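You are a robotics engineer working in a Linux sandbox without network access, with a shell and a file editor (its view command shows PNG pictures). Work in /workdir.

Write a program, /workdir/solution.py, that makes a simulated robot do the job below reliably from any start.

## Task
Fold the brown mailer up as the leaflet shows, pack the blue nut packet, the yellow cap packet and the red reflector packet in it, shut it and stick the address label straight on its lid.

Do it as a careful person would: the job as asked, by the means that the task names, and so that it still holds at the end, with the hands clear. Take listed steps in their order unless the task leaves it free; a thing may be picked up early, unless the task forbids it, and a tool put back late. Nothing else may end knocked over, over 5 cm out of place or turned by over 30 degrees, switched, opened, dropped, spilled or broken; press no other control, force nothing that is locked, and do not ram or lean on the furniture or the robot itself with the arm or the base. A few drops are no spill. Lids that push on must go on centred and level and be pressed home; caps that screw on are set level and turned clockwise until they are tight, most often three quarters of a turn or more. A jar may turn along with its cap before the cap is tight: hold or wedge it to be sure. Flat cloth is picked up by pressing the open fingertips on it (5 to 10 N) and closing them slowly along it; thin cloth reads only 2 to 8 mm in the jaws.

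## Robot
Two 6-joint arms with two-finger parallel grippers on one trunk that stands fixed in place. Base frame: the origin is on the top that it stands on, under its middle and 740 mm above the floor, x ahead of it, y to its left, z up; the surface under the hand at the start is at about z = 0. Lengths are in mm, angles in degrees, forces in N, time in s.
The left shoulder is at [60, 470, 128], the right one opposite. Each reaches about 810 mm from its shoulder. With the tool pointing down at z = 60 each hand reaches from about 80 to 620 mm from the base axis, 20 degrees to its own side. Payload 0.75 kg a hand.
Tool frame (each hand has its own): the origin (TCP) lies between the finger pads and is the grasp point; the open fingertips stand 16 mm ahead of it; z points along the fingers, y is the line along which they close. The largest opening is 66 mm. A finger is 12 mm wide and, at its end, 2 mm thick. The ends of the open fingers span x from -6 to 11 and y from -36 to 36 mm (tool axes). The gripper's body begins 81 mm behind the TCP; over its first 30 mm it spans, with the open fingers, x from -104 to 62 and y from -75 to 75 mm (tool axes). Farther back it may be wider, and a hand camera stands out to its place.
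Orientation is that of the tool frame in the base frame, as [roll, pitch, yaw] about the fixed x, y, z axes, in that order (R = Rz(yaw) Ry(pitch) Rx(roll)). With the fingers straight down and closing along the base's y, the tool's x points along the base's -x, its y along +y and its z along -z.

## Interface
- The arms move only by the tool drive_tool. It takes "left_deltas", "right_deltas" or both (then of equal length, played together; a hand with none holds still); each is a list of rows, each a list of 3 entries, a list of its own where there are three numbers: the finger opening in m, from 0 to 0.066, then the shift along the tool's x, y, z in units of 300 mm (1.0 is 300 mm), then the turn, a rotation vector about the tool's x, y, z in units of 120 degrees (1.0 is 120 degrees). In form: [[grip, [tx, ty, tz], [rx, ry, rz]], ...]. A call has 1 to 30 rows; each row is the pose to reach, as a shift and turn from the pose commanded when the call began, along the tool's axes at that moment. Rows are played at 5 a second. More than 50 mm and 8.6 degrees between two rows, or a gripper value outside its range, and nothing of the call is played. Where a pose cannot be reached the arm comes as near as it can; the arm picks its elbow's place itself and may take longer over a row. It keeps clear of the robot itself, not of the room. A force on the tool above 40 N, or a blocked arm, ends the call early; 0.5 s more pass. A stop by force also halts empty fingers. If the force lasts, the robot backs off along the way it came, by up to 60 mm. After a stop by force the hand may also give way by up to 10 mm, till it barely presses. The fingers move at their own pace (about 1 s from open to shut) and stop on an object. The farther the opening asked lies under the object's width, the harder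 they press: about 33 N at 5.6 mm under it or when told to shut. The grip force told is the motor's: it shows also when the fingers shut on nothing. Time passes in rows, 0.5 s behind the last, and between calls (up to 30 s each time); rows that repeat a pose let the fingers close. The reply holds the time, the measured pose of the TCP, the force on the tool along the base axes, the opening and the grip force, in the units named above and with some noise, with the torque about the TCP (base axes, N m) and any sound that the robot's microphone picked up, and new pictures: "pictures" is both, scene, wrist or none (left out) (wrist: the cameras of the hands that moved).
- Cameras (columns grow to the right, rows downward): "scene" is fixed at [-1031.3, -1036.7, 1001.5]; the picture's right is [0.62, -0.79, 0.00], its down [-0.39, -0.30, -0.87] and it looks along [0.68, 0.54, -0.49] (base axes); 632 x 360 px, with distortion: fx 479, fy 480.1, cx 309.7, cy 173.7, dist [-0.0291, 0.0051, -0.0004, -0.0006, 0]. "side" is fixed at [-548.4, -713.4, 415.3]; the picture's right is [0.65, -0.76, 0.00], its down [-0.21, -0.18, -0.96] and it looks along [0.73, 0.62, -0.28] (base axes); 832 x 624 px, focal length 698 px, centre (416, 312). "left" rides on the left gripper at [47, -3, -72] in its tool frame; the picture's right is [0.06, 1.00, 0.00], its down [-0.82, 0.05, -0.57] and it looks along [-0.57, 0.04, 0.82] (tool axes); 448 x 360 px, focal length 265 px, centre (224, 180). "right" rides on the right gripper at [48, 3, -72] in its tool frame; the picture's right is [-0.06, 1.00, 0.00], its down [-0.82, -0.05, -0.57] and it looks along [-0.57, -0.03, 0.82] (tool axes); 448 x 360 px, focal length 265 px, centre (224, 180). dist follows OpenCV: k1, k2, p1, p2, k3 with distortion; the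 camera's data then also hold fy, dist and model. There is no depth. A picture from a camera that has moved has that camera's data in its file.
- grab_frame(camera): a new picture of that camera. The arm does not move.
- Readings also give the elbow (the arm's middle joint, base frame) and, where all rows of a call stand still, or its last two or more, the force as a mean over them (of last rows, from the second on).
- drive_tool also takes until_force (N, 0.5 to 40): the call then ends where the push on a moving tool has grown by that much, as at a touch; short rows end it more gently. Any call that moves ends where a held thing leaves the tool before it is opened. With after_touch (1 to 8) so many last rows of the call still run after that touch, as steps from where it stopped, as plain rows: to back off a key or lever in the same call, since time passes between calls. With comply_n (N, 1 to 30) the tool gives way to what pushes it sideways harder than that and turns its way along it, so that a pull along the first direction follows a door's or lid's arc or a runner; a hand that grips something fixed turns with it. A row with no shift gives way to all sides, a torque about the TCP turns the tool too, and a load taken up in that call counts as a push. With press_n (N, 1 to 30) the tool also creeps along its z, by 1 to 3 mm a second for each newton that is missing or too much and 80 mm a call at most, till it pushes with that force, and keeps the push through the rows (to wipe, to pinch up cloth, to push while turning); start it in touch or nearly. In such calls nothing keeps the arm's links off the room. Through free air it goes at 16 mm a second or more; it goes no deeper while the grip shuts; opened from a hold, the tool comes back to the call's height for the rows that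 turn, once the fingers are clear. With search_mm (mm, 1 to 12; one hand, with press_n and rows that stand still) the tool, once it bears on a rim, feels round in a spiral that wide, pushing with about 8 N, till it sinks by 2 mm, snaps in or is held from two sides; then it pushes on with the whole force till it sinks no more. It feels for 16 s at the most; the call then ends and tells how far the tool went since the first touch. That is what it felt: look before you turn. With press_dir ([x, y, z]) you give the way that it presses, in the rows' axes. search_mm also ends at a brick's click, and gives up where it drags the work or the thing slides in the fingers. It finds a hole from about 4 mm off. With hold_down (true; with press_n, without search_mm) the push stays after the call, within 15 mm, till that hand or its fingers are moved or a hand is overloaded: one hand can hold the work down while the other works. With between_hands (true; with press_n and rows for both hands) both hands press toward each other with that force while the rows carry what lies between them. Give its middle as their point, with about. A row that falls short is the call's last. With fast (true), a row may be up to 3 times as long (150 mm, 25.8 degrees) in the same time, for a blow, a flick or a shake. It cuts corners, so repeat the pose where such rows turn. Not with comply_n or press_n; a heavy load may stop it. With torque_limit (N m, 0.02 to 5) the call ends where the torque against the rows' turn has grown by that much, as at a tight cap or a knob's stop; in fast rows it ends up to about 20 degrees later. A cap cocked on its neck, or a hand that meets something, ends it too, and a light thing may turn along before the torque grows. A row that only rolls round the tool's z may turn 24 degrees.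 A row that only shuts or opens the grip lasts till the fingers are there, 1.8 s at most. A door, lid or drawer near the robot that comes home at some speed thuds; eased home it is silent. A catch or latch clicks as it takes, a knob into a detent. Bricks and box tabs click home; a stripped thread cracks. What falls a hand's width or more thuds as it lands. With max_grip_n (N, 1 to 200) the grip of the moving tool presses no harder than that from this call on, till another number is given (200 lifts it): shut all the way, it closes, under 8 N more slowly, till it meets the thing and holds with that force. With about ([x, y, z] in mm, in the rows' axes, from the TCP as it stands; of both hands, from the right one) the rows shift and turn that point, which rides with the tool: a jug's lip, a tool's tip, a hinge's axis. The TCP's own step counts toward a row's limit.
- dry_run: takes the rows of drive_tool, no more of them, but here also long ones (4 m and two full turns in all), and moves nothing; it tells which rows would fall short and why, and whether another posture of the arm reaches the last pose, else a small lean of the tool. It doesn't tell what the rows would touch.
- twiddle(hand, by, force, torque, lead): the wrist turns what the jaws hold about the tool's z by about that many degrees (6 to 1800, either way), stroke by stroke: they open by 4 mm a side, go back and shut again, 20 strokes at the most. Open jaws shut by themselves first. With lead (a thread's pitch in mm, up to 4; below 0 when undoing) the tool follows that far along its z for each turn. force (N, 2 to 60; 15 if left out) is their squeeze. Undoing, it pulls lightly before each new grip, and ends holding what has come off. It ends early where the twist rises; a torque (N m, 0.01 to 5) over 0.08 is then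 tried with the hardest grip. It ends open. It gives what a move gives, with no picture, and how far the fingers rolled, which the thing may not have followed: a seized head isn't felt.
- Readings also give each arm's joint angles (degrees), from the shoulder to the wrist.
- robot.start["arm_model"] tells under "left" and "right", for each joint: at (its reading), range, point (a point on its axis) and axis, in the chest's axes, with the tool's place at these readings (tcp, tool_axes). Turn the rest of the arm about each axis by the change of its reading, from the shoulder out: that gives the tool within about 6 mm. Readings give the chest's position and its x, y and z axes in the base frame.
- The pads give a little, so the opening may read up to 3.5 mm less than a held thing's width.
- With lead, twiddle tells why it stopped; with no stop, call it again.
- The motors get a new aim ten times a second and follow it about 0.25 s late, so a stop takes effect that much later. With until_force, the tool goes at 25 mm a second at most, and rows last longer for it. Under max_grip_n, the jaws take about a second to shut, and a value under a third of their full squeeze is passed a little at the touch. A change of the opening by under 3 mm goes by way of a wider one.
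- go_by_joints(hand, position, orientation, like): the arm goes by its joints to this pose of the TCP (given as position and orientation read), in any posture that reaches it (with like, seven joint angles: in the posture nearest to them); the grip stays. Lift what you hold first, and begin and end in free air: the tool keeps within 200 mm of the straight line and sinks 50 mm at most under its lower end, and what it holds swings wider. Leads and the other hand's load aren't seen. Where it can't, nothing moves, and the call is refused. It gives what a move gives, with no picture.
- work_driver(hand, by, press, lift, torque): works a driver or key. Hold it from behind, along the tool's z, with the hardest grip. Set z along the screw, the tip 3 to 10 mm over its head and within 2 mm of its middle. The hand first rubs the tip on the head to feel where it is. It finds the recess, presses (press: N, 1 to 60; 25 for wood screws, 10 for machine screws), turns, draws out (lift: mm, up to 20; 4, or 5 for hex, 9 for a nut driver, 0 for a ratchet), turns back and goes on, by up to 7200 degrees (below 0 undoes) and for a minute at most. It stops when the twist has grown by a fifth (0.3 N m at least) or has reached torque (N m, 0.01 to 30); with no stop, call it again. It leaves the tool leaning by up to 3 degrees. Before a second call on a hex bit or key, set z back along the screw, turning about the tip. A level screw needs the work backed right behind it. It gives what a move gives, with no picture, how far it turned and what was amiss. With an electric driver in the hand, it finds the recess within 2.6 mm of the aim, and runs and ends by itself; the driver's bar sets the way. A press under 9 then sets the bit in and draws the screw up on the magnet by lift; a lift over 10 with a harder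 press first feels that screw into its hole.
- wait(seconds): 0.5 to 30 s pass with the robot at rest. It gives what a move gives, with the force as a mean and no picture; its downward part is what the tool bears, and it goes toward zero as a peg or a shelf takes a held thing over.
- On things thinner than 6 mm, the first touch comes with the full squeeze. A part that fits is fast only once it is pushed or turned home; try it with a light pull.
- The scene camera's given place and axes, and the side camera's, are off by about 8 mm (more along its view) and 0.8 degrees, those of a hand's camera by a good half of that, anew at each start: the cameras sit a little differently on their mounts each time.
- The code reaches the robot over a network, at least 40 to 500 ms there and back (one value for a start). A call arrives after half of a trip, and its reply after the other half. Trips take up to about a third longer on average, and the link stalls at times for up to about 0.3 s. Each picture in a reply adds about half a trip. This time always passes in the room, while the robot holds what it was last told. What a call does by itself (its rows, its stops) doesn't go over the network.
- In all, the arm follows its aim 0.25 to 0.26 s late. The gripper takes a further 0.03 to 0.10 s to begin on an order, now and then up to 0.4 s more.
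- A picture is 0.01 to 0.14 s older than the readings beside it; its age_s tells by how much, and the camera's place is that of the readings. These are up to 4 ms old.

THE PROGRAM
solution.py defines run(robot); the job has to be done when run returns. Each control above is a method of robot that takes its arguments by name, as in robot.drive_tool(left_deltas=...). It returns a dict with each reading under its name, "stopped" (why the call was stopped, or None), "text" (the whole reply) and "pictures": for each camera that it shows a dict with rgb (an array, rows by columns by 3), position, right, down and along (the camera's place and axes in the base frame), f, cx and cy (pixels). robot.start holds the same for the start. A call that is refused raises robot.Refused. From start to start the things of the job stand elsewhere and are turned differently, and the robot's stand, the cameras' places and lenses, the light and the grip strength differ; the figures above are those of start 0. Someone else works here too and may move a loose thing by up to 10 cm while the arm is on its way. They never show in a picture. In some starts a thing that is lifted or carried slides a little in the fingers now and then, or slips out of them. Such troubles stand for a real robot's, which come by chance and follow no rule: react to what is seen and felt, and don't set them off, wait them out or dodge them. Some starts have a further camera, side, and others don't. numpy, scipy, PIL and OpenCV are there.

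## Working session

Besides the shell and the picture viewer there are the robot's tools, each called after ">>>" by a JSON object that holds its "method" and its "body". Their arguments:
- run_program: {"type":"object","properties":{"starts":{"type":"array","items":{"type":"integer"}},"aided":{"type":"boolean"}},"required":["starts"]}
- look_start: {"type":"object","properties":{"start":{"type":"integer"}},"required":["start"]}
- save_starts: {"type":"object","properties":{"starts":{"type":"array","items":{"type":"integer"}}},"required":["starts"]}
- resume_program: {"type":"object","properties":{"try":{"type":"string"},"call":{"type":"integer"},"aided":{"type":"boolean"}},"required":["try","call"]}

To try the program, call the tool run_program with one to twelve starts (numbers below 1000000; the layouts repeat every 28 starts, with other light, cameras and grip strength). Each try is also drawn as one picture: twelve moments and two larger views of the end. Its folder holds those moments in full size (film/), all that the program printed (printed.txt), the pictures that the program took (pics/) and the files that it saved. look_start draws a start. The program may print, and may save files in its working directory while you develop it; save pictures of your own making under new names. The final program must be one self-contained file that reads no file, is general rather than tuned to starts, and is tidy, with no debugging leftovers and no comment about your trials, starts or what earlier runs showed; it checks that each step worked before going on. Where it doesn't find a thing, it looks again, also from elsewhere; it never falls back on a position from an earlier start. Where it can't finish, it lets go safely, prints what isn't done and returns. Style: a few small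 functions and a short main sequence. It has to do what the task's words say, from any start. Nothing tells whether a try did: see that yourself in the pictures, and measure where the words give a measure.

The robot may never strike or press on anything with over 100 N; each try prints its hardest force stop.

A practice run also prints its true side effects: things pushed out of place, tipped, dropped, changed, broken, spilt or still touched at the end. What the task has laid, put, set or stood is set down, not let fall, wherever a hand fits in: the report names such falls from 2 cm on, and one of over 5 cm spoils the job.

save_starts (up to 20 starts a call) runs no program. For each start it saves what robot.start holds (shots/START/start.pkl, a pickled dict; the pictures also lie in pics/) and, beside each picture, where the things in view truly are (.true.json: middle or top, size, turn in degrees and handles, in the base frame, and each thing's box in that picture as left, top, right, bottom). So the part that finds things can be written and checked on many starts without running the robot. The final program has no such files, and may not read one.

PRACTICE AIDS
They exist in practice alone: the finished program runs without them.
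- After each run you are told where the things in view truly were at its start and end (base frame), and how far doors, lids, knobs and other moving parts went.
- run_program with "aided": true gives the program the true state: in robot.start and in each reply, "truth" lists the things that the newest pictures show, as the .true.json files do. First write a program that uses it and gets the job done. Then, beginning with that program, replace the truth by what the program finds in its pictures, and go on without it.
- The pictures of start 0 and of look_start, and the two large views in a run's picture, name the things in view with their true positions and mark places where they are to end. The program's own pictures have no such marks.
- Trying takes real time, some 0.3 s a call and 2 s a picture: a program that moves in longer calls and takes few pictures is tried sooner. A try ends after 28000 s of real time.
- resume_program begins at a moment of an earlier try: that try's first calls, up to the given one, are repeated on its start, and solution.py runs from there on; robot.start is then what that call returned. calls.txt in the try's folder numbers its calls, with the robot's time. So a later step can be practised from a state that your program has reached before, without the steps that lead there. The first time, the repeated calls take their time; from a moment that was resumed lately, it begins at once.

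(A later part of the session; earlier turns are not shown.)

```bash
cd /workdir; cat dev/fold.py dev/main.py dev/dbg.py
```

```text
# ---------------------------------------------------------------- folding

SURVEY = {'left': ((270, 100, 250, 60), (170, 340, 330, 90), (260, 380, 240, 15), (160, 350, 340, 165), (175, 160, 250, -165)),
          'right': ((310, -130, 240, 75), (180, -90, 330, 165), (260, -20, 270, 110), (215, 50, 320, -45))}


def survey(rig, box):
    """Finds the flat blank, and learns from it where the hands truly are."""
    box.place[:] = 150, 100, 0
    seen = search(box, [rig.scene()], 250, 180) > .7
    if not seen:
        box.place[:] = 150, 100, 0
    for arm in rig.arms:
        watch(rig, box, arm)
    if not seen and search(box, rig.views(rig.left), 250, 180) < .7:
        raise Trouble('the flat mailer is not to be seen')
    views = []
    for arm in rig.arms:
        for *eye, heading in SURVEY[arm.side]:
            travel(rig, arm, looking(arm, eye, apply(box.pose, (60, 0, 0)), heading), grip=OPEN, over=0)
            views += rig.views(arm)
        watch(rig, box, arm)
        rig.grip(arm, 12)
        views += rig.views(arm)
        rig.grip(arm, OPEN)
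    calibrate(rig.arms, box, views)
    for arm in rig.arms:
        arm.aim = arm.aim._replace(pose=arm.pose)
    if support(box, views)[1] < .8:
        raise Trouble('the pictures of the flat mailer do not agree')


def lever(rig, arm, crease, length, s, top):
    """One finger presses beside a flat flap's crease, the other takes its edge, and the hand rolls."""
    def span(tilt, gap, z=2.5):
        return crease @ hand((-3.5, 0, z), 180, tilt, finger=s * gap / 2, roll=90 - 90 * s)
    gap, tilt = length + 3, 2.8
    rig.go(arm, span(tilt, length + 7, 14), span(tilt, length + 7, 8), mm=12, free=True)
    arm.bearing = 20 * s
    rig.go(arm, span(tilt, length + 7), (span(tilt, length + 7), -16 * UP), mm=3)
    bear(rig, arm, 22)
    try:
        rig.go(arm, *[span(tilt, gap)] * 6, grip=length - 14, max_grip_n=8)
        bear(rig, arm, 22)
        for goal in (-10, -22, -35, -top):
            if arm.gap < length - 4:
                break
            tilt = goal
            rig.go(arm, span(tilt, gap), degrees=2)
            bear(rig, arm, 22, 1)
        rig.go(arm, (span(tilt / 2, gap), -10 * UP), degrees=3)
    except Stopped:
        pass
    rig.go(arm, (span(tilt / 2, OPEN, 9), 0 * UP), *[span(tilt / 2, OPEN, 9)] * 2, span(tilt / 2, OPEN, 50), grip=OPEN, max_grip_n=200)
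    arm.bearing = 0
    return tilt


def prise(rig, box, name, crease, length, s, top):
    """Breaks a flat flap's crease, so that its edge stands off the table."""
    for _ in range(5):
        if box.angles[name] > 11:
            return
        approach(rig, box, rig.left, crease @ hand((-3.5, 0, 22), 180, 2.8, finger=s * (length + 7) / 2, roll=90 - 90 * s),
                 grip=length + 7, over=40 if apart(rig.left.goal, box.pose @ crease) < 90 else 120)
        tilt = lever(rig, rig.left, box.pose @ crease, length, s, top)
        box.expect(10, **{name: max(-tilt * .48, 0)})
        if not look(rig, box):
            inspect(rig, box)
    if box.angles[name] <= 11:
        raise Trouble(f'the {name} flap would not lift')


def in_plane(point, inward, s):
    """The tool in a flat panel's plane, its fingertips at point."""
    return hand((*point, CARD / 2), inward, 90, roll=90 - 90 * s)


def local(box, panel, **angles):
    return inv(box.pose) @ box.frame(panel, **angles)


def drag(rig, box, place):
    """Each hand presses its fingertips on the flat blank, and together they draw it to a place."""
    def spot(arm, at):
        point, heading, tilt = ((50, 60, CARD), 110, 0) if arm is rig.left else ((150, -85, CARD), 85, 30)
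        return hand(apply(planar(*at), point), heading, tilt)
    for _ in range(4):
        if np.all(np.abs(box.place - place) < (10, 8, 3.5)):
            return
        for arm in rig.arms:
            press(rig, arm, spot(arm, box.place), 11)
        path = np.linspace(box.place, place, int(np.max(np.abs(box.place - place) / (6, 6, 2))) + 2)
        box.place[:] = place
        rig.move({arm: [spot(arm, at) for at in (*path, place)] for arm in rig.arms})
        let_up(rig, *rig.arms, mm=60)
        watch(rig, box, rig.right)
        if not look(rig, box):
            inspect(rig, box)
    raise Trouble('the blank would not slide')


def front_wall(rig, box):
    """Lifts the front wall where its ears pass the robot's post, and folds it far over: it springs back."""
    arm, grasp = rig.left, in_plane((-95, 45), 0, 1)

    def at(angle):
        return box.frame('front', front=angle) @ grasp
    drag(rig, box, (88, 216, 2))
    prise(rig, box, 'front', planar(-56.5, 45, 180), 59, 1, 38)
    first = max(box.angles['front'], 36)
    pinch(rig, box, arm, local(box, 'front', front=first) @ grasp, 44, 30, 90, check=False, side=(-28, 0, 3))
    box.expect(15, front=55)
    rig.go(arm, *[at(a) for a in steps(first, 125, 5)], push=-2 * UP)
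    rig.go(arm, (at(135), -6 * UP), (at(140), -12 * UP), *[(at(144), -18 * UP)] * 3, degrees=3)
    box.expect(8, front=78)
    rig.go(arm, (at(130), 0 * UP), *[at(a) for a in steps(130, 79, 6)])
    box.place[:] = 47, 211, 5
    rig.go(arm, at(79), mm=8, degrees=2)
    release(rig, arm, 40, 25)


def back_wall(rig, box):
    """Draws the tuck flap over the base, which folds the back wall, while the other hand holds the blank down."""
    arm, grasp = rig.left, in_plane((252, -10), 180, -1)

    def at(back, lid, tuck):
        return box.frame('tuck', back=back, lid=lid, tuck=tuck) @ grasp
    if box.angles['back'] < 10:
        prise(rig, box, 'tuck', planar(225, 0, 0), 52, -1, 45)
    press(rig, rig.right, box.pose @ hand((25, -172, CARD), 120, 33), 25)
    first = box.angles['back']
    lift = [at(a, np.interp(a, (0, 30), (0, 12)), np.interp(a, (0, 40, 110, 140), (56, 30, 10, 5))) for a in steps(first, 144, 4)]
    pinch(rig, box, arm, inv(box.pose) @ lift[0], 52, 30, 90 + 2 * first, check=False, side=None if first > 10 else (20, 0, 5))
    box.expect(8, back=76, lid=2, tuck=20)
    rig.go(arm, *lift, *[lift[-1]] * 2, mm=15)
    rig.go(arm, *[at(a, np.interp(a, (78, 144), (2, 12)), np.interp(a, (78, 144), (20, 5))) for a in steps(144, 78, 5)])
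    release(rig, arm, 35, 25)
    let_up(rig, rig.right, mm=120)


def grab_front(rig, box, check=True):
    pose = local(box, 'front') @ in_plane((-89, 72), -20, 1)
    return pinch(rig, box, rig.left, pose, 36, check=check)


def grab_side(rig, box, arm, x=-15, lean=0., check=True):
    """Pinches the finished side wall on the hand's own side."""
    pose = aimed((x, SIGN[arm.side] * 94.6, 32 + 25 * lean), (-lean, 0, 1), (-1, 0, 0))
    return pinch(rig, box, arm, pose, 34, 50, 130, check)


# For each small flap the strokes that fold it: (its angle, the hand's lean outward, its lean inward, its roll).
STROKES = {
    'right_back_ear': [[(0, .9, -.1, -14), (30, .9, 0, -14), (60, .9, .28, -14), (90, .75, .55, -14), (166, .5, .8, -14)]],
    'right_front_ear': [[(0, .35, 0, 0), (60, .5, .17, 0), (164, .5, .42, 0)]],
    'left_back_ear': [[(0, 1, -.35, 20), (75, 1.1, .35, -25)], [(22, .25, .9, 100), (168, .3, .9, 100)]],
    'left_front_ear': [[(0, .3, 0, -50), (80, .4, -.12, -70), (120, .4, -.05, -80), (160, .3, .2, -90)]],
    'left_wing': [[(48, .6, .2, 0), (85, .55, .5, 0), (170, .6, 1.25, 65)]],
    'right_wing': [[(48, .6, .2, 10), (85, .6, .5, 20), (170, .8, 1.25, 75)]]}


def sprung(angle):
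    """Where a flap comes to rest that was folded to this angle."""
    return max(.545 * (angle - 8), 0)


def stroke_pose(box, flap, stroke, angle, off=3.):
    parent, crease, _, _ = PANELS[flap]
    W, (along, r) = box.frame(parent), {'front': (-78.5, 40), 'back': (78.5, 40), 'lid': (162, 37)}[parent]
    out, up, inward = W[:3, 1] * np.sign(crease[1]), W[:3, 0] * np.sign(along), W[:3, 2]
    angles, *columns = np.array(stroke).T
    lean_out, lean_in, roll = (np.interp(angle, angles, c) for c in columns)
    a, roll = np.radians([angle, roll])
    tip = (apply(W, (along, crease[1], CARD / 2)) + out * (r * np.cos(a) + off * np.sin(a))
           + inward * (r * np.sin(a) - off * np.cos(a)))
    return aimed(tip, up + out * lean_out + inward * lean_in, inward * np.sin(roll) - out * np.cos(roll))


def fold_flap(rig, box, arm, flap):
    """Pushes an ear or a wing round with the fingertips, so far that it springs back to square."""
    for stroke in STROKES[flap][-1 if box.angles[flap] > 30 else 0:]:
        def at(angle, off=3.):
            return stroke_pose(box, flap, stroke, angle, off)
        first, top = stroke[0][0], stroke[-1][0]
        outside = back(at(first, 24), 50) if first else shift(*box.way(0, SIGN[arm.side] * 25, 40)) @ at(0, 28)
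        travel(rig, arm, outside, grip=0, over=85)
        rig.go(arm, at(first, 24 - first / 2), free=True)
        box.expect(12, **{flap: sprung(top)})
        rig.go(arm, *[at(a) for a in steps(first, top, 6)], mm=8)
        rig.go(arm, *[at(a) for a in steps(top, sprung(top) - 18, 10)], back(at(sprung(top) - 18, 8), 50), mm=12)


def ears(rig, box, arm):
    holder = rig.other(arm)
    if arm is rig.right:
        held = slide(rig, box, holder, grab_front(rig, box), (217, 194, 0))
    else:
        held = slide(rig, box, holder, grab_side(rig, box, holder), (224, 54, 0))
    for wall in ('back', 'front'):
        if box.angles[f'{arm.side}_{wall}_ear'] < 72:
            fold_flap(rig, box, arm, f'{arm.side}_{wall}_ear')
    if arm is rig.right:
        slide(rig, box, holder, held, (213, 173, 0))
    release(rig, holder)


def side_hand(box, s, tip, tilt, finger, roll=0):
    """The hand over a side wall, closing across it; finger: how far outward of its middle the fingertip at tip is."""
    return aimed(tip, UP + box.way(0, s, 0) * np.tan(np.radians(tilt)), (box.pose @ turn('z', roll))[:3, 0] * -1, finger * -s)


def rolling(box, s, angle, tilt=35., finger=33., roll=0):
    """The hand whose fingertip pushes the side flap, for the sum of the flap's three angles."""
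    outer, over = min(angle, 90), max(angle - 90, 0)
    side, top = SIDES[s < 0], min(over / 2, 66)
    F = box.frame(side + '_inner', **{side + '_outer': outer, side + '_top': top, side + '_inner': over - top})
    return side_hand(box, s, apply(F, (-15, s * np.interp(angle, (90, 170, 270), (200, 207, 190)), -1)), tilt, finger, roll)


def raise_side(rig, box, arm, held):
    """The holder tips the mailer, so that a finger gets under the side flap and stands it up."""
    holder, s = rig.other(arm), SIGN[arm.side]
    edge, roll = (221, 0) if s < 0 else (-100, 25)

    def tipped(share):
        return box.pose @ turn('x', s * share * np.degrees(np.arcsin(68 / (221 + abs(edge)))), (0, edge, 0))

    def at(angle):
        return rolling(box, s, angle, roll=np.interp(angle, (35, 92), (roll, 0)))
    aside, hook = shift(*box.way(0, 34, 0)), side_hand(box, s, apply(tipped(1), (-15, s * 199, -26)), 35, 33, roll)
    rig.go(holder, (holder.goal, 0 * UP), (aside if s < 0 else np.eye(4)) @ tipped(1) @ held, degrees=1.5, mm=6)
    travel(rig, arm, hook if s < 0 else aside @ hook, grip=OPEN, over=160)
    rig.move({holder: [tipped(1) @ held], arm: [hook]}, mm=8)
    shares = np.linspace(.1, 1, 10)
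    rig.move({holder: [tipped(1 - t) @ held for t in shares], arm: [blend(hook, at(35), t) for t in shares]})
    rig.go(holder, push=-8 * UP)
    box.expect(15, **{arm.side + '_outer': 40})
    rig.go(arm, *[at(a) for a in steps(35, 92, 5)], mm=10)


def astride_side(box, s, tilt, gap):
    return side_hand(box, s, apply(box.pose, (-15, s * 99.5, 33)), tilt, gap / 2)


def roll_over(rig, box, arm):
    """Rolls the standing flap over the ears, changing fingers on the way, and squeezes it into a double wall."""
    s = SIGN[arm.side]
    box.expect(15, **{arm.side + '_outer': 58, arm.side + '_top': 55, arm.side + '_inner': 42})
    rig.go(arm, *[rolling(box, s, a, np.interp(a, (90, 150), (35, 40))) for a in steps(92, 150, 5)], mm=10)
    rig.go(arm, *[(rolling(box, s, 150, 40, g / 2), None, g) for g in steps(OPEN, 0, 9)])
    rig.go(arm, rolling(box, s, 150, 18, 0), *[(rolling(box, s, 150, 18, -g / 2), None, g) for g in steps(0, OPEN, 9)])
    rig.go(arm, *[rolling(box, s, a, np.interp(a, (150, 215), (18, 0)), -33) for a in steps(150, 245, 5)], mm=10)
    rig.go(arm, *[(blend(arm.goal, astride_side(box, s, -6, 18), i / 6), None, OPEN - 8 * i) for i in range(1, 7)])
    rig.go(arm, *[astride_side(box, s, -6, 16)] * 4, grip=0, max_grip_n=14)


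def seat(rig, box, arm, clicks):
    """Works the squeezed wall till its tabs click into the base, and presses it home."""
    s = SIGN[arm.side]
    for lean in (9, 13, 16):
        if rig.clicks >= clicks + 2:
            break
        for tilt in (2, lean, 0):
            rig.go(arm, astride_side(box, s, tilt, arm.gap), degrees=3)
        if rig.clicks < clicks + 2:
            T = arm.goal
            rig.go(arm, (T, -24 * UP), T @ turn('y', -8 * s, TIP), T @ turn('y', 3 * s, TIP), T, (T, 0 * UP), degrees=3)
        if arm.gap < 10:
            break
    T, y = arm.goal, apply(inv(box.pose) @ arm.pose, TIP)[1]
    rig.go(arm, T, T, max_grip_n=7)
    rig.go(arm, *[(T, -10 * UP, 16)] * 3, (T, 0 * UP, 24), back(T, 50), max_grip_n=200)
    T = side_hand(box, s, apply(box.pose, (-15, y - s * 1.5, 63)), 0, 0)
    rig.go(arm, *[shift(0, 0, 12) @ T] * 3, grip=0, free=True)
    rig.go(arm, T, (T, -22 * UP), T, mm=3)
    let_up(rig, arm)
    if rig.clicks >= clicks + 2:
        box.locked.add(arm.side)
        box.expect(3, front=91, back=85, **{arm.side + '_' + name: angle for name, angle in
                                             (('front_ear', 90), ('back_ear', 90), ('outer', 90), ('top', 83), ('inner', 97))})


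def right_wall(rig, box):
    """The roll only goes home over upright ears, so the left hand stands up the back wall, then the front wall."""
    holder, arm, clicks = *rig.arms, rig.clicks
    held = local(box, 'back', back=72) @ aimed((103, 76, CARD / 2), (.42, 1, 0), (1, 0, 0))
    pinch(rig, box, holder, held, 56, 80)
    raise_side(rig, box, arm, held)
    rig.go(holder, box.pose @ turn('y', -19, (56.5, 0, 1.5)) @ held, degrees=3)
    roll_over(rig, box, arm)
    release(rig, holder, 80)
    box.expect(5, back=85)
    held = grab_front(rig, box, check=False)
    rig.go(holder, (holder.goal, -6 * UP), box.pose @ turn('y', 91 - box.angles['front'], (-56.5, 0, 1.5)) @ held, degrees=2)
    seat(rig, box, arm, clicks)
    release(rig, holder)


def left_wall(rig, box):
    arm, holder, clicks = *rig.arms, rig.clicks
    raise_side(rig, box, arm, slide(rig, box, holder, grab_side(rig, box, holder), (240, 62, 8)))
    roll_over(rig, box, arm)
    seat(rig, box, arm, clicks)
    if 'left' in box.locked:
        rig.go(arm, shift(-30, 60, 0) @ arm.goal)
        slide(rig, box, holder, inv(box.pose) @ holder.goal, (228, 54, 0))
    release(rig, holder)


def wing(rig, box, arm):
    """Breaks a wing's crease in a pinch (a push would bend the lid instead), then pushes it round."""
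    holder, s, flap = rig.other(arm), SIGN[arm.side], arm.side + '_wing'

    def at(angle):
        return local(box, flap, **{flap: angle}) @ aimed((187, s * 117, CARD / 2), (1, s * .55, 0), (0, -s, 0))
    grab_side(rig, box, holder, *((-24, .4) if s > 0 else ()))
    rig.go(holder, push=-10 * UP)
    inspect(rig, box, arm)
    if box.angles[flap] < 50:
        first = box.angles[flap]
        pinch(rig, box, arm, at(first), 30, 50, 230, check=False)
        box.expect(12, **{flap: sprung(110)})
        rig.go(arm, *[box.pose @ at(a) for a in (*steps(first, 110, 5), *steps(110, 61, 6))])
        release(rig, arm, 45, 20)
        rig.go(arm, shift(*box.way(0, s * 40, 0)) @ arm.goal)
    fold_flap(rig, box, arm, flap)
    rig.go(arm, shift(*box.way(-30, s * 40, 0)) @ arm.goal)
    release(rig, holder)
    rig.go(holder, shift(*box.way(-30, -s * 60, 0)) @ holder.goal)


def tuck(rig, box):
    """Bends the tuck flap, and by it the lid, so that the lid leans over the box."""
    arm, holder = rig.arms

    def at(lid, angle):
        return box.frame('tuck', lid=lid, tuck=angle) @ in_plane((250, 35), 210, -1)
    grab_side(rig, box, holder, -24, .4)
    rig.go(holder, push=-10 * UP)
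    inspect(rig, box, arm)
    lid, first = box.angles['lid'], box.angles['tuck']
    pinch(rig, box, arm, inv(box.pose) @ at(lid, first), 44, 55, check=False)
    box.expect(10, tuck=54)
    rig.go(arm, *[at(lid, a) for a in (*steps(first, 105, 5), *steps(105, 45, 6))])
    release(rig, holder)
    rig.go(holder, shift(*box.way(-30, -60, 0)) @ holder.goal)
    watch(rig, box, holder)
    box.expect(10, lid=26)
    rig.go(arm, *[(at(a, 45), -7 * UP) for a in steps(lid, 55, 2.5)])
    rig.go(arm, *[(at(a, 56), 0 * UP) for a in steps(50, 33, 4)])
    release(rig, arm, 95, 24)


def shut(rig, box):
    """With the right hand behind the box, one finger steers the tuck flap in, and the other presses the lid down."""
    arm, stop = rig.arms

    def astride(tip, finger, gap):
        return aimed(tip, box.way(-.27, 0, 1), box.way(0, -1, 0), finger * gap / 2)

    def closing(a):
        share = np.interp(a, (lid, level - 38), (0, 1))
        tip = apply(box.frame('tuck', lid=a, tuck=angle + (120 - angle) * share), (261, 0, 0))
        return astride(tip, -1, 44), box.way(6, 0, -2) * share
    lid, angle, level = box.angles['lid'], box.angles['tuck'], 180 - box.angles['back']
    behind = box.pose @ aimed((60, 0, 45), (.75, -.6, 1), (0, 1, 0))
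    travel(rig, stop, shift(*box.way(20, -20, 50)) @ behind, grip=0, over=250)
    rig.go(stop, shift(*box.way(10, 0, 0)) @ behind, behind, mm=15)
    travel(rig, arm, shift(0, 0, 30) @ closing(lid)[0], grip=44, over=230)
    rig.go(arm, closing(lid)[0], mm=10)
    box.expect(15, lid=45, tuck=50)
    path = [closing(a) for a in steps(lid, level - 38, 2)]
    rig.move({arm: path, stop: [(behind, box.way(-3, 0, 0) * t) for t in np.linspace(0, 1, len(path))]})
    rig.go(arm, *[closing(a) for a in steps(level - 38, level - 21, 2)])
    rear = apply(arm.goal, TIP + (0, 22, 0))
    rig.move({arm: [(astride(rear, 1, g), -2 * UP, g) for g in steps(44, OPEN, 4)], stop: [(behind, 0 * UP)]})
    spot = apply(inv(box.frame('lid', lid=level - 21)), rear) * (1, 1, 0)
    rig.go(arm, *[astride(apply(box.frame('lid', lid=a), spot), 1, OPEN) for a in steps(level - 21, level, 2)])
    rig.go(arm, push=-10 * UP)
    box.expect(15, lid=92, tuck=86, back=88)
    let_up(rig, arm, mm=90)
    rig.go(stop, shift(*box.way(20, -20, 120)) @ stop.goal)


# ---------------------------------------------------------------- the job

def withdraw(rig):
    """Lets go of the mailer after a step that failed."""
    for arm in rig.arms:
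        arm.bearing = 0
        if arm.goal[2, 3] < 215:
            try:
                release(rig, arm, 45, min(max(arm.gap + 20, 30), OPEN))
            except Trouble as trouble:
                print(trouble)


def plan(rig, box):
    """The steps: what each is called, what does it, and what shows that it is done."""
    left, right = rig.arms

    def bent(angle, *names):
        return lambda: all(box.angles[name] > angle for name in names)
    return (
        ('front wall', lambda: front_wall(rig, box), bent(68, 'front')),
        ('back wall', lambda: back_wall(rig, box), bent(64, 'back')),
        ('right ears', lambda: ears(rig, box, right), bent(72, 'right_back_ear', 'right_front_ear')),
        ('right wall', lambda: right_wall(rig, box), lambda: 'right' in box.locked),
        ('left ears', lambda: ears(rig, box, left), bent(72, 'left_back_ear', 'left_front_ear')),
        ('left wall', lambda: left_wall(rig, box), lambda: 'left' in box.locked),
        ('right wing', lambda: wing(rig, box, right), bent(78, 'right_wing')),
        ('left wing', lambda: wing(rig, box, left), bent(78, 'left_wing')),
        ('tuck flap', lambda: tuck(rig, box), lambda: box.angles['tuck'] > 44 and box.angles['lid'] > 15),
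        ('lid', lambda: shut(rig, box), bent(82, 'lid')))


def attempt(rig, box, name, do, done):
    for _ in range(TRIES):
        try:
            do()
        except Trouble as trouble:
            print(f'{name}: {trouble}')
            withdraw(rig)
        inspect(rig, box)
        if done():
            return True
    return False
TRIES = 2

# ======== development overlay
import pickle, base64, inspect as _insp, time as _time
np.set_printoptions(precision=1, suppress=True, linewidth=170)
LOG = open('log.txt', 'w'); LOOKS = []
def log(*a): print(*a, file=LOG, flush=True)
def arr(v, d=0): return '[' + ' '.join(f'{x:.{d}f}' for x in v).replace('-0 ', '0 ') + ']'
def short(k): return k.replace('left_', 'L').replace('right_', 'R').replace('_', '')
class Dev:
    truth = {}; old = {}; rig = None; box = None
    def __init__(s, robot, n): s.r, s.n, s.start = robot, n, robot.start; s.note(robot.start)
    def note(s, r):
        Dev.now = {t['name'].replace('brown mailer ', '').replace('brown mailer', 'base').replace('wall top', 'top').replace(' wall', '').replace('lid wing', 'wing').replace(' flap', '').replace(' ', '_'): t for t in r.get('truth', [])}
        Dev.truth.update(Dev.now); Dev.reply = r
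    def __getattr__(s, k):
        def f(**a):
            s.n += 1; r = getattr(s.r, k)(**a); s.note(r)
            if r.get('heard'): log('SOUND', s.n, r['heard'])
            if r.get('stopped'): log('STOP', s.n, r['stopped'][:130]); print('STOP', s.n, where(), r['stopped'][:110])
            return r
        return f
def where():
    fr = [f.function + ':' + str(f.lineno) for f in _insp.stack(0) if f.function not in ('go', 'move', 'play', 'f', 'where', 'state', '<lambda>', 'grip', '_play', '_look', 'attempt', 'run', '_track') and 'solution' in f.filename]
    return '<'.join([fr[0]] + [x.split(':')[0] for x in fr[1:3]]) if fr else ''
def true_place():
    m = Dev.truth['base']; return np.array([*m['centre'][:2], (m['yaw'] + 180) % 180 - 90])
def true_angles(): return {k: t['now'] for k, t in Dev.truth.items() if 'now' in t}
def state(arms):
    known = 'base' in Dev.truth
    B = planar(*true_place()) if known else Dev.box.pose
    s = f"{Dev.rig.robot.n} {where()} t={Dev.reply.get('clock', 0):.0f}" + (f" box={arr(true_place())}t{Dev.truth['base']['tilt']}" if known else '')
    for a in arms: s += f" {a.side[0].upper()}{arr(apply(inv(B) @ a.pose, TIP))} e{arr(a.pose[:3, 3] - a.goal[:3, 3])} F{arr(a.force)} g={a.gap}"
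    ch = {k: round(v) for k, v in true_angles().items() if abs(v - Dev.old.get(k, 0)) > 1.5}; Dev.old.update(ch)
    if any(apart(a.pose, a.goal) > 12 for a in arms): log('TEXT', Dev.reply['text'][:300].replace('\n', ' | '))
    log(s, ' '.join(f'{short(k)}={v}' for k, v in sorted(ch.items())))
_play0, _view0, _look0, _track0 = Rig.play, Rig.views, look, track
def _play(s, tracks, pictures='none', **o):
    try: return _play0(s, tracks, pictures, **o)
    finally: pictures == 'none' and state(tracks)
def _view(s, *arms):
    vs = _view0(s, *arms)
    for v in vs:
        p = dict(Dev.reply['pictures'][v.arm.side]); p['rgb'] = cv2.imencode('.png', p['rgb'])[1]; Dev.views.append((p, v.arm.side, v.q, v.gap, s.robot.n))
    return vs
Dev.views = []
def keep(kind, prior=None):
    LOOKS.append(dict(kind=kind, where=where(), n=Dev.rig.robot.n, views=Dev.views, prior=prior, cal={a.side: (a.offsets.copy(), a.seat.copy(), a.mount, a.white, a.stand.copy()) for a in Dev.rig.arms}, truth=pickle.loads(pickle.dumps(Dev.truth)), fresh=list(Dev.now)))
    Dev.views = []
    with open('looks.pkl', 'ab') as f: pickle.dump(LOOKS.pop(), f)
def _track(box, views):
    ok = _track0(box, views); Dev.sup.append('%d/%.2f' % support(box, views)); return ok
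def _look(rig, box, *arms):
    if Dev.views: keep('other')
    prior = pickle.loads(pickle.dumps(box.__dict__)); Dev.sup = []; t = _time.process_time()
    ok = _look0(rig, box, *arms); keep('look', prior)
    s = f"{rig.robot.n} LOOK {where()} {''.join(a.side[0] for a in arms or rig.arms)} {'ok' if ok else 'BAD'} {' '.join(Dev.sup)} {_time.process_time() - t:.1f}s"
    if 'base' in Dev.truth:
        tr = true_angles(); s += f" err={arr(box.place - true_place(), 1)} " + ' '.join(f'{short(k)}={v:.0f}({tr[k]:.0f})' for k, v in box.angles.items() if k in tr and abs(v - tr[k]) > 3)
    else: s += f" {arr(box.place, 1)} " + ' '.join(f'{short(k)}={v:.0f}' for k, v in box.angles.items() if k in box.unsure and abs(v - Dev.old.get(k, 0)) > 2); Dev.old.update(box.angles)
    log(s)
    if not ok: print(s)
    return ok
Rig.play, Rig.views, look, track = _play, _view, _look, _track
def run(robot):
    marks, first = {}, None
    start = robot.start
    if RESUME:
        first, (n, arms, boxd, clicks) = pickle.loads(base64.b64decode(RESUME))
        start['pictures'] = {a['side']: dict(rgb=np.zeros((9, 9, 3)), position=(0, 0, 0), right=(1, 0, 0), down=(0, 1, 0), along=(0, 0, 1)) for a in arms}
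    Dev.rig = rig = Rig(Dev(robot, n if RESUME else 0)); Dev.box = box = Box()
    if RESUME:
        box.__dict__.update(boxd); rig.clicks = clicks
        for a, d in zip(rig.arms, arms): a.__dict__.update(d); a.aim = Aim(*d['aim'])
    else:
        try: survey(rig, box)
        except Trouble as t: print('SURVEY', t); keep('survey'); return
        keep('survey'); log('cal', *[arr(v, 1) for a in rig.arms for v in (a.offsets, a.stand[:5])], arr(box.place - true_place(), 1) if 'base' in Dev.truth else '')
    done = []
    try:
        for name, do, ok in plan(rig, box):
            if first and name != first: continue
            first = None
            marks[name] = pickle.loads(pickle.dumps((rig.robot.n, [{**a.__dict__, 'aim': tuple(a.aim)} for a in rig.arms], box.__dict__, rig.clicks)))
            pickle.dump(marks, open('marks.pkl', 'wb')); log('==', name, rig.robot.n)
            if name == UNTIL: break
            if not attempt(rig, box, name, do, ok): print('FAILED', name); break
            done.append(name)
    except Trouble as t: print('GAVE UP', name, t)
    if Dev.views: keep('other')
    print('done', len(done), done[-1:], 'cpu', round(_time.process_time()))
```

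>>> {"method": "run_program", "body": {"starts": [11,18,12], "aided": true}}

```text
start 11: the program ran to its end; ended at 397 s after 192 calls; force stops 0; side effects: none; picture: runs/050_start11/film.png
truly, at the start (base frame, mm): brown mailer middle [103.0, 177.0, 2.0], turned -128.0 degrees; blue nut packet middle [49.0, -169.0, 20.0], turned -7.0 degrees; brown mailer inside top [106.0, 174.0, 3.0], turned -128.0 degrees; yellow cap packet middle [47.0, -249.0, 20.0], turned -3.0 degrees; red reflector packet middle [145.0, -217.0, 20.0], turned -93.0 degrees; address label middle [243.0, -226.0, 87.0], turned -95.0 degrees; yellow cloth middle [376.0, 582.0, 18.0], its own corners [[260.0, 544.0, 1.0], [351.0, 577.0, 1.0], [494.0, 676.0, 1.0], [387.0, 536.0, 55.0]], 21% lying open; label feeder middle [286.0, -229.0, 49.0], turned -95.0 degrees; brown mailer left inner wall middle [222.0, 328.0, 2.0], turned to 0.0 degrees (shut 90.0, open 0.0); brown mailer left wall top middle [202.0, 303.0, 2.0], turned to 0.0 degrees (shut 90.0, open 0.0); brown mailer left outer wall middle [182.0, 277.0, 2.0], turned to -0.0 degrees (shut 90.0, open 0.0); brown mailer left back ear middle [244.0, 218.0, 2.0], turned to 0.0 degrees (shut 90.0, open 0.0); spares board middle [175.0, -220.0, 6.0], turned -95.0 degrees; mailer leaflet middle [507.0, 129.0, 133.0], turned -99.0 degrees; brown mailer left front ear middle [110.0, 323.0, 2.0], turned to -0.0 degrees (shut 90.0, open 0.0); brown mailer left lid wing middle [305.0, 156.0, 2.0], turned to 0.0 degrees (shut 90.0, open 0.0)
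truly, at the end (base frame, mm): brown mailer middle [212.0, 188.0, 2.0], turned -90.0 degrees; blue nut packet middle [49.0, -169.0, 20.0], turned -7.0 degrees; brown mailer inside top [216.0, 188.0, 3.0], turned -90.0 degrees; yellow cap packet middle [47.0, -249.0, 20.0], turned -3.0 degrees; red reflector packet middle [145.0, -217.0, 20.0], turned -93.0 degrees; address label middle [243.0, -226.0, 87.0], turned -95.0 degrees; brown mailer left lid wing middle [319.0, 296.0, 105.0], turned to 0.2 degrees (shut 90.0, open 0.0); brown mailer right lid wing middle [317.0, 79.0, 105.0], turned to 0.3 degrees (shut 90.0, open 0.0); brown mailer tuck flap middle [341.0, 187.0, 181.0], turned to 20.0 degrees (shut 90.0, open 0.0); brown mailer lid middle [318.0, 188.0, 104.0], turned to 5.0 degrees (shut 90.0, open 0.0); brown mailer left back ear middle [284.0, 308.0, 26.0], turned to -1.1 degrees (shut 90.0, open 0.0); brown mailer right back ear middle [259.0, 90.0, 38.0], turned to 83.5 degrees (shut 90.0, open 0.0); brown mailer left front ear middle [145.0, 309.0, 27.0], turned to -1.2 degrees (shut 90.0, open 0.0); brown mailer left wall top middle [214.0, 349.0, 2.0], turned to 0.3 degrees (shut 90.0, open 0.0); brown mailer left outer wall middle [213.0, 316.0, 2.0], turned to 0.6 degrees (shut 90.0, open 0.0); brown mailer left inner wall middle [214.0, 382.0, 3.0], turned to 0.1 degrees (shut 90.0, open 0.0)
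truly, parts that move: brown mailer left inner wall turns from 90 (shut) to 0 (open) degrees: 0 at the start, 0 to 0.1 on the way, 0.1 at the end; brown mailer left wall top turns from 90 (shut) to 0 (open) degrees: 0 at the start, 0 to 0.3 on the way, 0.3 at the end; brown mailer left outer wall turns from 90 (shut) to 0 (open) degrees: -0 at the start, -0 to 0.8 on the way, 0.6 at the end; brown mailer left back ear turns from 90 (shut) to 0 (open) degrees: 0 at the start, -1.2 to 0.4 on the way, -1.1 at the end; brown mailer left front ear turns from 90 (shut) to 0 (open) degrees: -0 at the start, -11.1 to 0.1 on the way, -1.2 at the end; brown mailer left lid wing turns from 90 (shut) to 0 (open) degrees: 0 at the start, 0 to 0.3 on the way, 0.2 at the end; brown mailer front wall turns from 90 (shut) to 0 (open) degrees: 0 at the start, 0 to 142.9 on the way, 66.4 at the end; brown mailer back wall turns from 90 (shut) to 0 (open) degrees: -0 at the start, -0 to 90.1 on the way, 62 at the end
front wall: the blank would not slide
STOP 126 lever:853<prise<front_wall stopped in row 7 (left hand): the held thing left the tool; the commanded pose is now the measured one
right ears: the right hand falls short of [119.  34.  66.]
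GAVE UP right ears the right hand falls short of [216.  20. 271.]
done 2 ['back wall'] cpu 17

start 18: the program ran to its end; ended at 319 s after 138 calls; force stops 0; side effects: none; picture: runs/050_start18/film.png
truly, at the start (base frame, mm): brown mailer middle [95.0, 166.0, 2.0], turned -77.0 degrees; blue nut packet middle [6.0, -112.0, 20.0], turned -3.0 degrees; brown mailer inside top [99.0, 167.0, 3.0], turned -77.0 degrees; yellow cap packet middle [9.0, -192.0, 20.0], turned 1.0 degrees; red reflector packet middle [105.0, -155.0, 20.0], turned -89.0 degrees; address label middle [202.0, -157.0, 87.0], turned -91.0 degrees; brown mailer right lid wing middle [287.0, 100.0, 2.0], turned to 0.0 degrees (shut 90.0, open 0.0); mailer leaflet middle [530.0, 142.0, 133.0], turned -108.0 degrees; brown mailer right back ear middle [205.0, 69.0, 2.0], turned to 0.0 degrees (shut 90.0, open 0.0); label feeder middle [245.0, -158.0, 49.0], turned -91.0 degrees; brown mailer tuck flap middle [340.0, 224.0, 2.0], turned to -0.0 degrees (shut 90.0, open 0.0); brown mailer lid middle [261.0, 205.0, 2.0], turned to -0.0 degrees (shut 90.0, open 0.0); brown mailer back wall middle [179.0, 186.0, 2.0], turned to -0.0 degrees (shut 90.0, open 0.0); brown mailer right wall top middle [132.0, 10.0, 2.0], turned to 0.0 degrees (shut 90.0, open 0.0); brown mailer right outer wall middle [124.0, 42.0, 2.0], turned to -0.0 degrees (shut 90.0, open 0.0); brown mailer right inner wall middle [139.0, -22.0, 2.0], turned to 0.0 degrees (shut 90.0, open 0.0)
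truly, at the end (base frame, mm): brown mailer middle [92.0, 208.0, 2.0], turned -85.0 degrees; blue nut packet middle [6.0, -112.0, 20.0], turned -3.0 degrees; brown mailer inside top [96.0, 208.0, 3.0], turned -85.0 degrees; yellow cap packet middle [9.0, -192.0, 20.0], turned 1.0 degrees; red reflector packet middle [105.0, -155.0, 20.0], turned -89.0 degrees; address label middle [202.0, -157.0, 87.0], turned -91.0 degrees; brown mailer left back ear middle [167.0, 334.0, 2.0], turned to 0.1 degrees (shut 90.0, open 0.0); brown mailer left lid wing middle [254.0, 330.0, 2.0], turned to 0.1 degrees (shut 90.0, open 0.0); brown mailer right back ear middle [186.0, 95.0, 2.0], turned to 0.1 degrees (shut 90.0, open 0.0); brown mailer right wall top middle [105.0, 47.0, 2.0], turned to -0.0 degrees (shut 90.0, open 0.0); brown mailer right inner wall middle [107.0, 15.0, 2.0], turned to -0.0 degrees (shut 90.0, open 0.0); brown mailer right outer wall middle [102.0, 80.0, 2.0], turned to 0.0 degrees (shut 90.0, open 0.0); brown mailer right lid wing middle [272.0, 113.0, 2.0], turned to 0.2 degrees (shut 90.0, open 0.0); brown mailer left outer wall middle [82.0, 335.0, 2.0], turned to 0.0 degrees (shut 90.0, open 0.0); brown mailer left wall top middle [80.0, 368.0, 2.0], turned to -0.0 degrees (shut 90.0, open 0.0); brown mailer left inner wall middle [77.0, 400.0, 2.0], turned to -0.0 degrees (shut 90.0, open 0.0)
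truly, parts that move: brown mailer right lid wing turns from 90 (shut) to 0 (open) degrees: 0 at the start, 0 to 0.2 on the way, 0.2 at the end; brown mailer right back ear turns from 90 (shut) to 0 (open) degrees: 0 at the start, 0 to 0.1 on the way, 0.1 at the end; brown mailer tuck flap turns from 90 (shut) to 0 (open) degrees: -0 at the start, -0 to 0.3 on the way, 0.2 at the end; brown mailer lid turns from 90 (shut) to 0 (open) degrees: -0 at the start, -0 to -0 on the way, 0 at the end; brown mailer back wall turns from 90 (shut) to 0 (open) degrees: -0 at the start, -0 to -0 on the way, 0 at the end; brown mailer right wall top turns from 90 (shut) to 0 (open) degrees: 0 at the start, 0 to 0 on the way, -0 at the end; brown mailer right outer wall turns from 90 (shut) to 0 (open) degrees: -0 at the start, -0 to -0 on the way, 0 at the end; brown mailer right inner wall turns from 90 (shut) to 0 (open) degrees: 0 at the start, 0 to 0 on the way, -0 at the end
front wall: the blank would not slide
front wall: the blank would not slide
FAILED front wall
done 0 [] cpu 10

start 12: the program ran to its end; ended at 642 s after 278 calls; force stops 0; side effects: none; picture: runs/050_start12/film.png
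truly, at the start (base frame, mm): brown mailer middle [78.0, 215.0, 2.0], turned -111.0 degrees; blue nut packet middle [22.0, -144.0, 20.0], turned -2.0 degrees; brown mailer inside top [82.0, 214.0, 3.0], turned -111.0 degrees; yellow cap packet middle [28.0, -224.0, 20.0], turned 2.0 degrees; red reflector packet middle [122.0, -183.0, 20.0], turned -88.0 degrees; address label middle [220.0, -182.0, 87.0], turned -90.0 degrees; brown mailer tuck flap middle [312.0, 124.0, 2.0], turned to -0.0 degrees (shut 90.0, open 0.0); label feeder middle [263.0, -182.0, 49.0], turned -90.0 degrees; mailer leaflet middle [501.0, 186.0, 133.0], turned -75.0 degrees; brown mailer lid middle [237.0, 153.0, 2.0], turned to -0.0 degrees (shut 90.0, open 0.0); brown mailer left lid wing middle [277.0, 254.0, 2.0], turned to 0.0 degrees (shut 90.0, open 0.0); brown mailer right lid wing middle [198.0, 52.0, 2.0], turned to 0.0 degrees (shut 90.0, open 0.0); brown mailer back wall middle [158.0, 184.0, 2.0], turned to -0.0 degrees (shut 90.0, open 0.0); brown mailer left back ear middle [200.0, 296.0, 2.0], turned to 0.0 degrees (shut 90.0, open 0.0); brown mailer right back ear middle [113.0, 73.0, 2.0], turned to 0.0 degrees (shut 90.0, open 0.0); spares board middle [152.0, -183.0, 6.0], turned -90.0 degrees
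truly, at the end (base frame, mm): brown mailer middle [213.0, 175.0, 2.0], turned -92.0 degrees; blue nut packet middle [22.0, -144.0, 20.0], turned -2.0 degrees; brown mailer inside top [217.0, 175.0, 3.0], turned -92.0 degrees; yellow cap packet middle [28.0, -224.0, 20.0], turned 2.0 degrees; red reflector packet middle [122.0, -183.0, 20.0], turned -88.0 degrees; address label middle [220.0, -182.0, 87.0], turned -90.0 degrees; brown mailer left lid wing middle [316.0, 280.0, 108.0], turned to 1.4 degrees (shut 90.0, open 0.0); brown mailer tuck flap middle [330.0, 170.0, 185.0], turned to 18.8 degrees (shut 90.0, open 0.0); brown mailer right lid wing middle [308.0, 62.0, 108.0], turned to 0.2 degrees (shut 90.0, open 0.0); brown mailer right inner wall middle [208.0, 25.0, 48.0], turned to 67.7 degrees (shut 90.0, open 0.0); brown mailer lid middle [312.0, 171.0, 107.0], turned to 4.2 degrees (shut 90.0, open 0.0); brown mailer left back ear middle [286.0, 292.0, 27.0], turned to -0.5 degrees (shut 90.0, open 0.0); brown mailer right back ear middle [255.0, 77.0, 37.0], turned to 86.3 degrees (shut 90.0, open 0.0); brown mailer right wall top middle [207.0, 17.0, 18.0], turned to 30.4 degrees (shut 90.0, open 0.0); brown mailer left front ear middle [155.0, 297.0, 29.0], turned to 1.0 degrees (shut 90.0, open 0.0); brown mailer right front ear middle [170.0, 78.0, 35.0], turned to 82.5 degrees (shut 90.0, open 0.0)
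truly, parts that move: brown mailer tuck flap turns from 90 (shut) to 0 (open) degrees: -0 at the start, -0 to 48 on the way, 18.8 at the end; brown mailer lid turns from 90 (shut) to 0 (open) degrees: -0 at the start, -0 to 18.5 on the way, 4.2 at the end; brown mailer left lid wing turns from 90 (shut) to 0 (open) degrees: 0 at the start, 0 to 1.5 on the way, 1.4 at the end; brown mailer right lid wing turns from 90 (shut) to 0 (open) degrees: 0 at the start, 0 to 0.2 on the way, 0.2 at the end; brown mailer back wall turns from 90 (shut) to 0 (open) degrees: -0 at the start, -0 to 90.1 on the way, 66.2 at the end; brown mailer left back ear turns from 90 (shut) to 0 (open) degrees: 0 at the start, -1.2 to 0.1 on the way, -0.5 at the end; brown mailer right back ear turns from 90 (shut) to 0 (open) degrees: 0 at the start, -4.5 to 161.3 on the way, 86.3 at the end; brown mailer left wall top turns from 90 (shut) to 0 (open) degrees: 0 at the start, 0 to 1 on the way, 0.8 at the end
front wall: the blank would not slide
FAILED right wall
done 3 ['right ears'] cpu 18
```

```bash
cd /workdir; sed -n '/^cal/,$p' runs/050_start18/log.txt | cut -c1-190 | head -50
```

```text
cal [0.5 0.1 0.2 -0.8 1.6 1.2] [2.2 -0.6 0.1 -0.2 -0.4] [0.2 0.3 0.2 -1.2 0.2 -0.8] [-1.7 0.4 -0.3 0.0 -0.1] [-1.2 -0.1 0.5]
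== front wall 33
34 travel:700<press<drag t=90 box=[95 166 13]t0 L[46 62 30] e[-3 1 2] F[1 0 2] g=0.0 
35 press:714<drag<front_wall t=91 box=[95 166 13]t0 L[46 60 12] e[-2 -1 2] F[0 -1 2] g=0.0 
36 press:715<drag<front_wall t=93 box=[95 166 13]t0 L[48 61 3] e[0 0 0] F[-2 3 19] g=0.0 
37 bear:708<press<drag t=94 box=[95 166 13]t0 L[48 61 3] e[0 0 0] F[-3 3 8] g=0.0 
38 travel:700<press<drag t=98 box=[96 165 13]t0 R[149 -81 30] e[0 1 2] F[1 1 1] g=0.0 
39 press:714<drag<front_wall t=99 box=[96 165 13]t0 R[148 -84 12] e[0 -2 2] F[0 1 1] g=0.0 
40 press:715<drag<front_wall t=101 box=[96 165 13]t0 R[148 -84 3] e[0 -2 -0] F[1 1 8] g=0.0 
TEXT clock: 104.1 | left_position: [142.3, 269.8, 19.0] | left_orientation: [-178.0, 0.2, -160.2] | left_contact_force: [-0.4, -4.2, 5.3] | left_torque: [0.04, 0.05, 0.01] | left_finger_gap:
41 drag:897<front_wall t=104 box=[96 194 9]t0 L[55 72 3] e[3 -4 0] F[0 -4 5] g=0.0 R[147 -86 3] e[13 -4 -0] F[1 -6 7] g=0.0 
42 let_up:720<drag<front_wall t=106 box=[96 194 9]t0 L[55 76 60] e[2 0 -3] F[-1 1 -2] g=0.0 R[131 -75 59] e[-4 4 -4] F[0 -1 -2] g=0.0 
43 travel:700<watch<drag t=110 box=[96 194 9]t0 R[55 -165 264] e[0 1 0] F[0 1 -2] g=0.0 
44 watch:754<drag<front_wall t=112 box=[96 194 9]t0 R[55 -166 267] e[0 0 3] F[1 3 0] g=65.7 
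45 LOOK drag:900<front_wall lr ok 221/0.94 0.2s err=[-0.8 0.8 -0.3] 
46 travel:700<press<drag t=116 box=[96 194 9]t0 L[51 60 27] e[1 -1 -1] F[1 0 1] g=0.0 
47 press:714<drag<front_wall t=117 box=[96 194 9]t0 L[52 60 9] e[2 -1 -1] F[1 0 2] g=0.0 
48 press:715<drag<front_wall t=119 box=[96 194 9]t0 L[52 60 3] e[2 0 0] F[-1 1 20] g=0.0 
49 bear:708<press<drag t=120 box=[96 194 9]t0 L[51 59 3] e[2 -1 0] F[0 0 3] g=0.0 
50 bear:708<press<drag t=121 box=[96 194 9]t0 L[51 59 3] e[2 -1 0] F[2 -4 10] g=0.0 
51 travel:700<press<drag t=126 box=[96 194 9]t0 R[150 -83 26] e[1 2 -2] F[0 0 2] g=0.0 
52 press:714<drag<front_wall t=128 box=[96 194 9]t0 R[148 -84 11] e[-1 1 1] F[0 1 1] g=0.0 
53 press:715<drag<front_wall t=129 box=[96 194 9]t0 R[148 -86 3] e[-1 -1 -0] F[0 1 7] g=0.0 
54 bear:708<press<drag t=130 box=[96 194 9]t0 R[148 -86 3] e[-1 -1 -0] F[1 2 14] g=0.0 
TEXT clock: 132.3 | left_position: [141.4, 271.7, 19.3] | left_orientation: [-178.1, 0.4, -159.9] | left_contact_force: [1.0, -4.9, 4.9] | left_torque: [-0.04, 0.02, -0.01] | left_finger_gap
55 drag:897<front_wall t=132 box=[95 197 7]t0 L[53 73 3] e[2 -2 0] F[1 -5 5] g=0.0 R[149 -84 3] e[12 -5 -0] F[4 6 6] g=0.0 
56 let_up:720<drag<front_wall t=134 box=[94 198 7]t0 L[53 76 64] e[1 2 1] F[1 0 -2] g=0.0 R[135 -80 57] e[-3 -1 -6] F[0 2 -1] g=0.0 
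57 travel:700<watch<drag t=138 box=[94 198 7]t0 R[62 -168 263] e[-1 1 -1] F[0 1 -2] g=0.0 
58 watch:754<drag<front_wall t=140 box=[94 198 7]t0 R[61 -167 265] e[-2 1 1] F[0 1 -2] g=66.0 
59 LOOK drag:900<front_wall lr ok 231/0.98 0.2s err=[-0.7 0.6 0.3] 
60 travel:700<press<drag t=144 box=[94 198 7]t0 L[50 61 28] e[1 0 0] F[0 0 2] g=0.0 
61 press:714<drag<front_wall t=145 box=[94 198 7]t0 L[49 62 9] e[0 1 -1] F[0 0 2] g=0.0 
62 press:715<drag<front_wall t=147 box=[94 198 7]t0 L[49 61 3] e[0 0 0] F[0 -1 12] g=0.0 
63 travel:700<press<drag t=152 box=[94 198 7]t0 R[148 -84 28] e[-2 0 -0] F[-1 0 0] g=0.0 
64 press:714<drag<front_wall t=153 box=[94 198 7]t0 R[149 -83 10] e[-1 0 -0] F[-1 1 1] g=0.0 
65 press:715<drag<front_wall t=155 box=[94 198 7]t0 R[149 -84 3] e[-1 0 -0] F[1 4 8] g=0.0 
66 bear:708<press<drag t=156 box=[94 198 7]t0 R[149 -84 3] e[-1 0 -0] F[1 5 11] g=0.0 
67 drag:897<front_wall t=158 box=[94 200 7]t0 L[51 68 3] e[1 -3 0] F[0 -7 6] g=0.0 R[148 -85 3] e[11 -3 -0] F[4 4 8] g=0.0 
68 let_up:720<drag<front_wall t=160 box=[94 201 6]t0 L[50 72 63] e[0 0 0] F[-1 -1 -2] g=0.0 R[137 -78 60] e[-2 2 -3] F[0 1 -2] g=0.0 
69 travel:700<watch<drag t=164 box=[94 201 6]t0 R[64 -170 266] e[-1 0 2] F[1 5 2] g=0.0 
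70 watch:754<drag<front_wall t=166 box=[94 201 6]t0 R[64 -170 266] e[-2 0 3] F[0 2 -1] g=66.0 
71 LOOK drag:900<front_wall lr ok 229/0.98 0.2s err=[-0.4 -0.1 0.7] 
72 travel:700<press<drag t=170 box=[94 201 6]t0 L[49 61 29] e[0 1 1] F[0 -1 1] g=0.0 
73 press:714<drag<front_wall t=171 box=[94 201 6]t0 L[49 61 11] e[0 0 1] F[0 0 2] g=0.0 
74 press:715<drag<front_wall t=172 box=[94 201 6]t0 L[49 60 3] e[0 -1 0] F[-1 3 19] g=0.0 
75 bear:708<press<drag t=174 box=[94 201 6]t0 L[49 60 3] e[1 -1 0] F[-1 4 7] g=0.0 
76 bear:708<press<drag t=175 box=[94 200 6]t0 L[49 60 3] e[1 -1 0] F[0 1 11] g=0.0 
77 travel:700<press<drag t=180 box=[94 200 6]t0 R[154 -86 28] e[3 -3 -0] F[-1 1 1] g=0.0 
78 press:714<drag<front_wall t=181 box=[94 200 6]t0 R[153 -83 11] e[3 0 1] F[2 1 2] g=0.0 
79 press:715<drag<front_wall t=183 box=[94 200 6]t0 R[151 -83 3] e[1 0 -0] F[0 -1 10] g=0.0 
```

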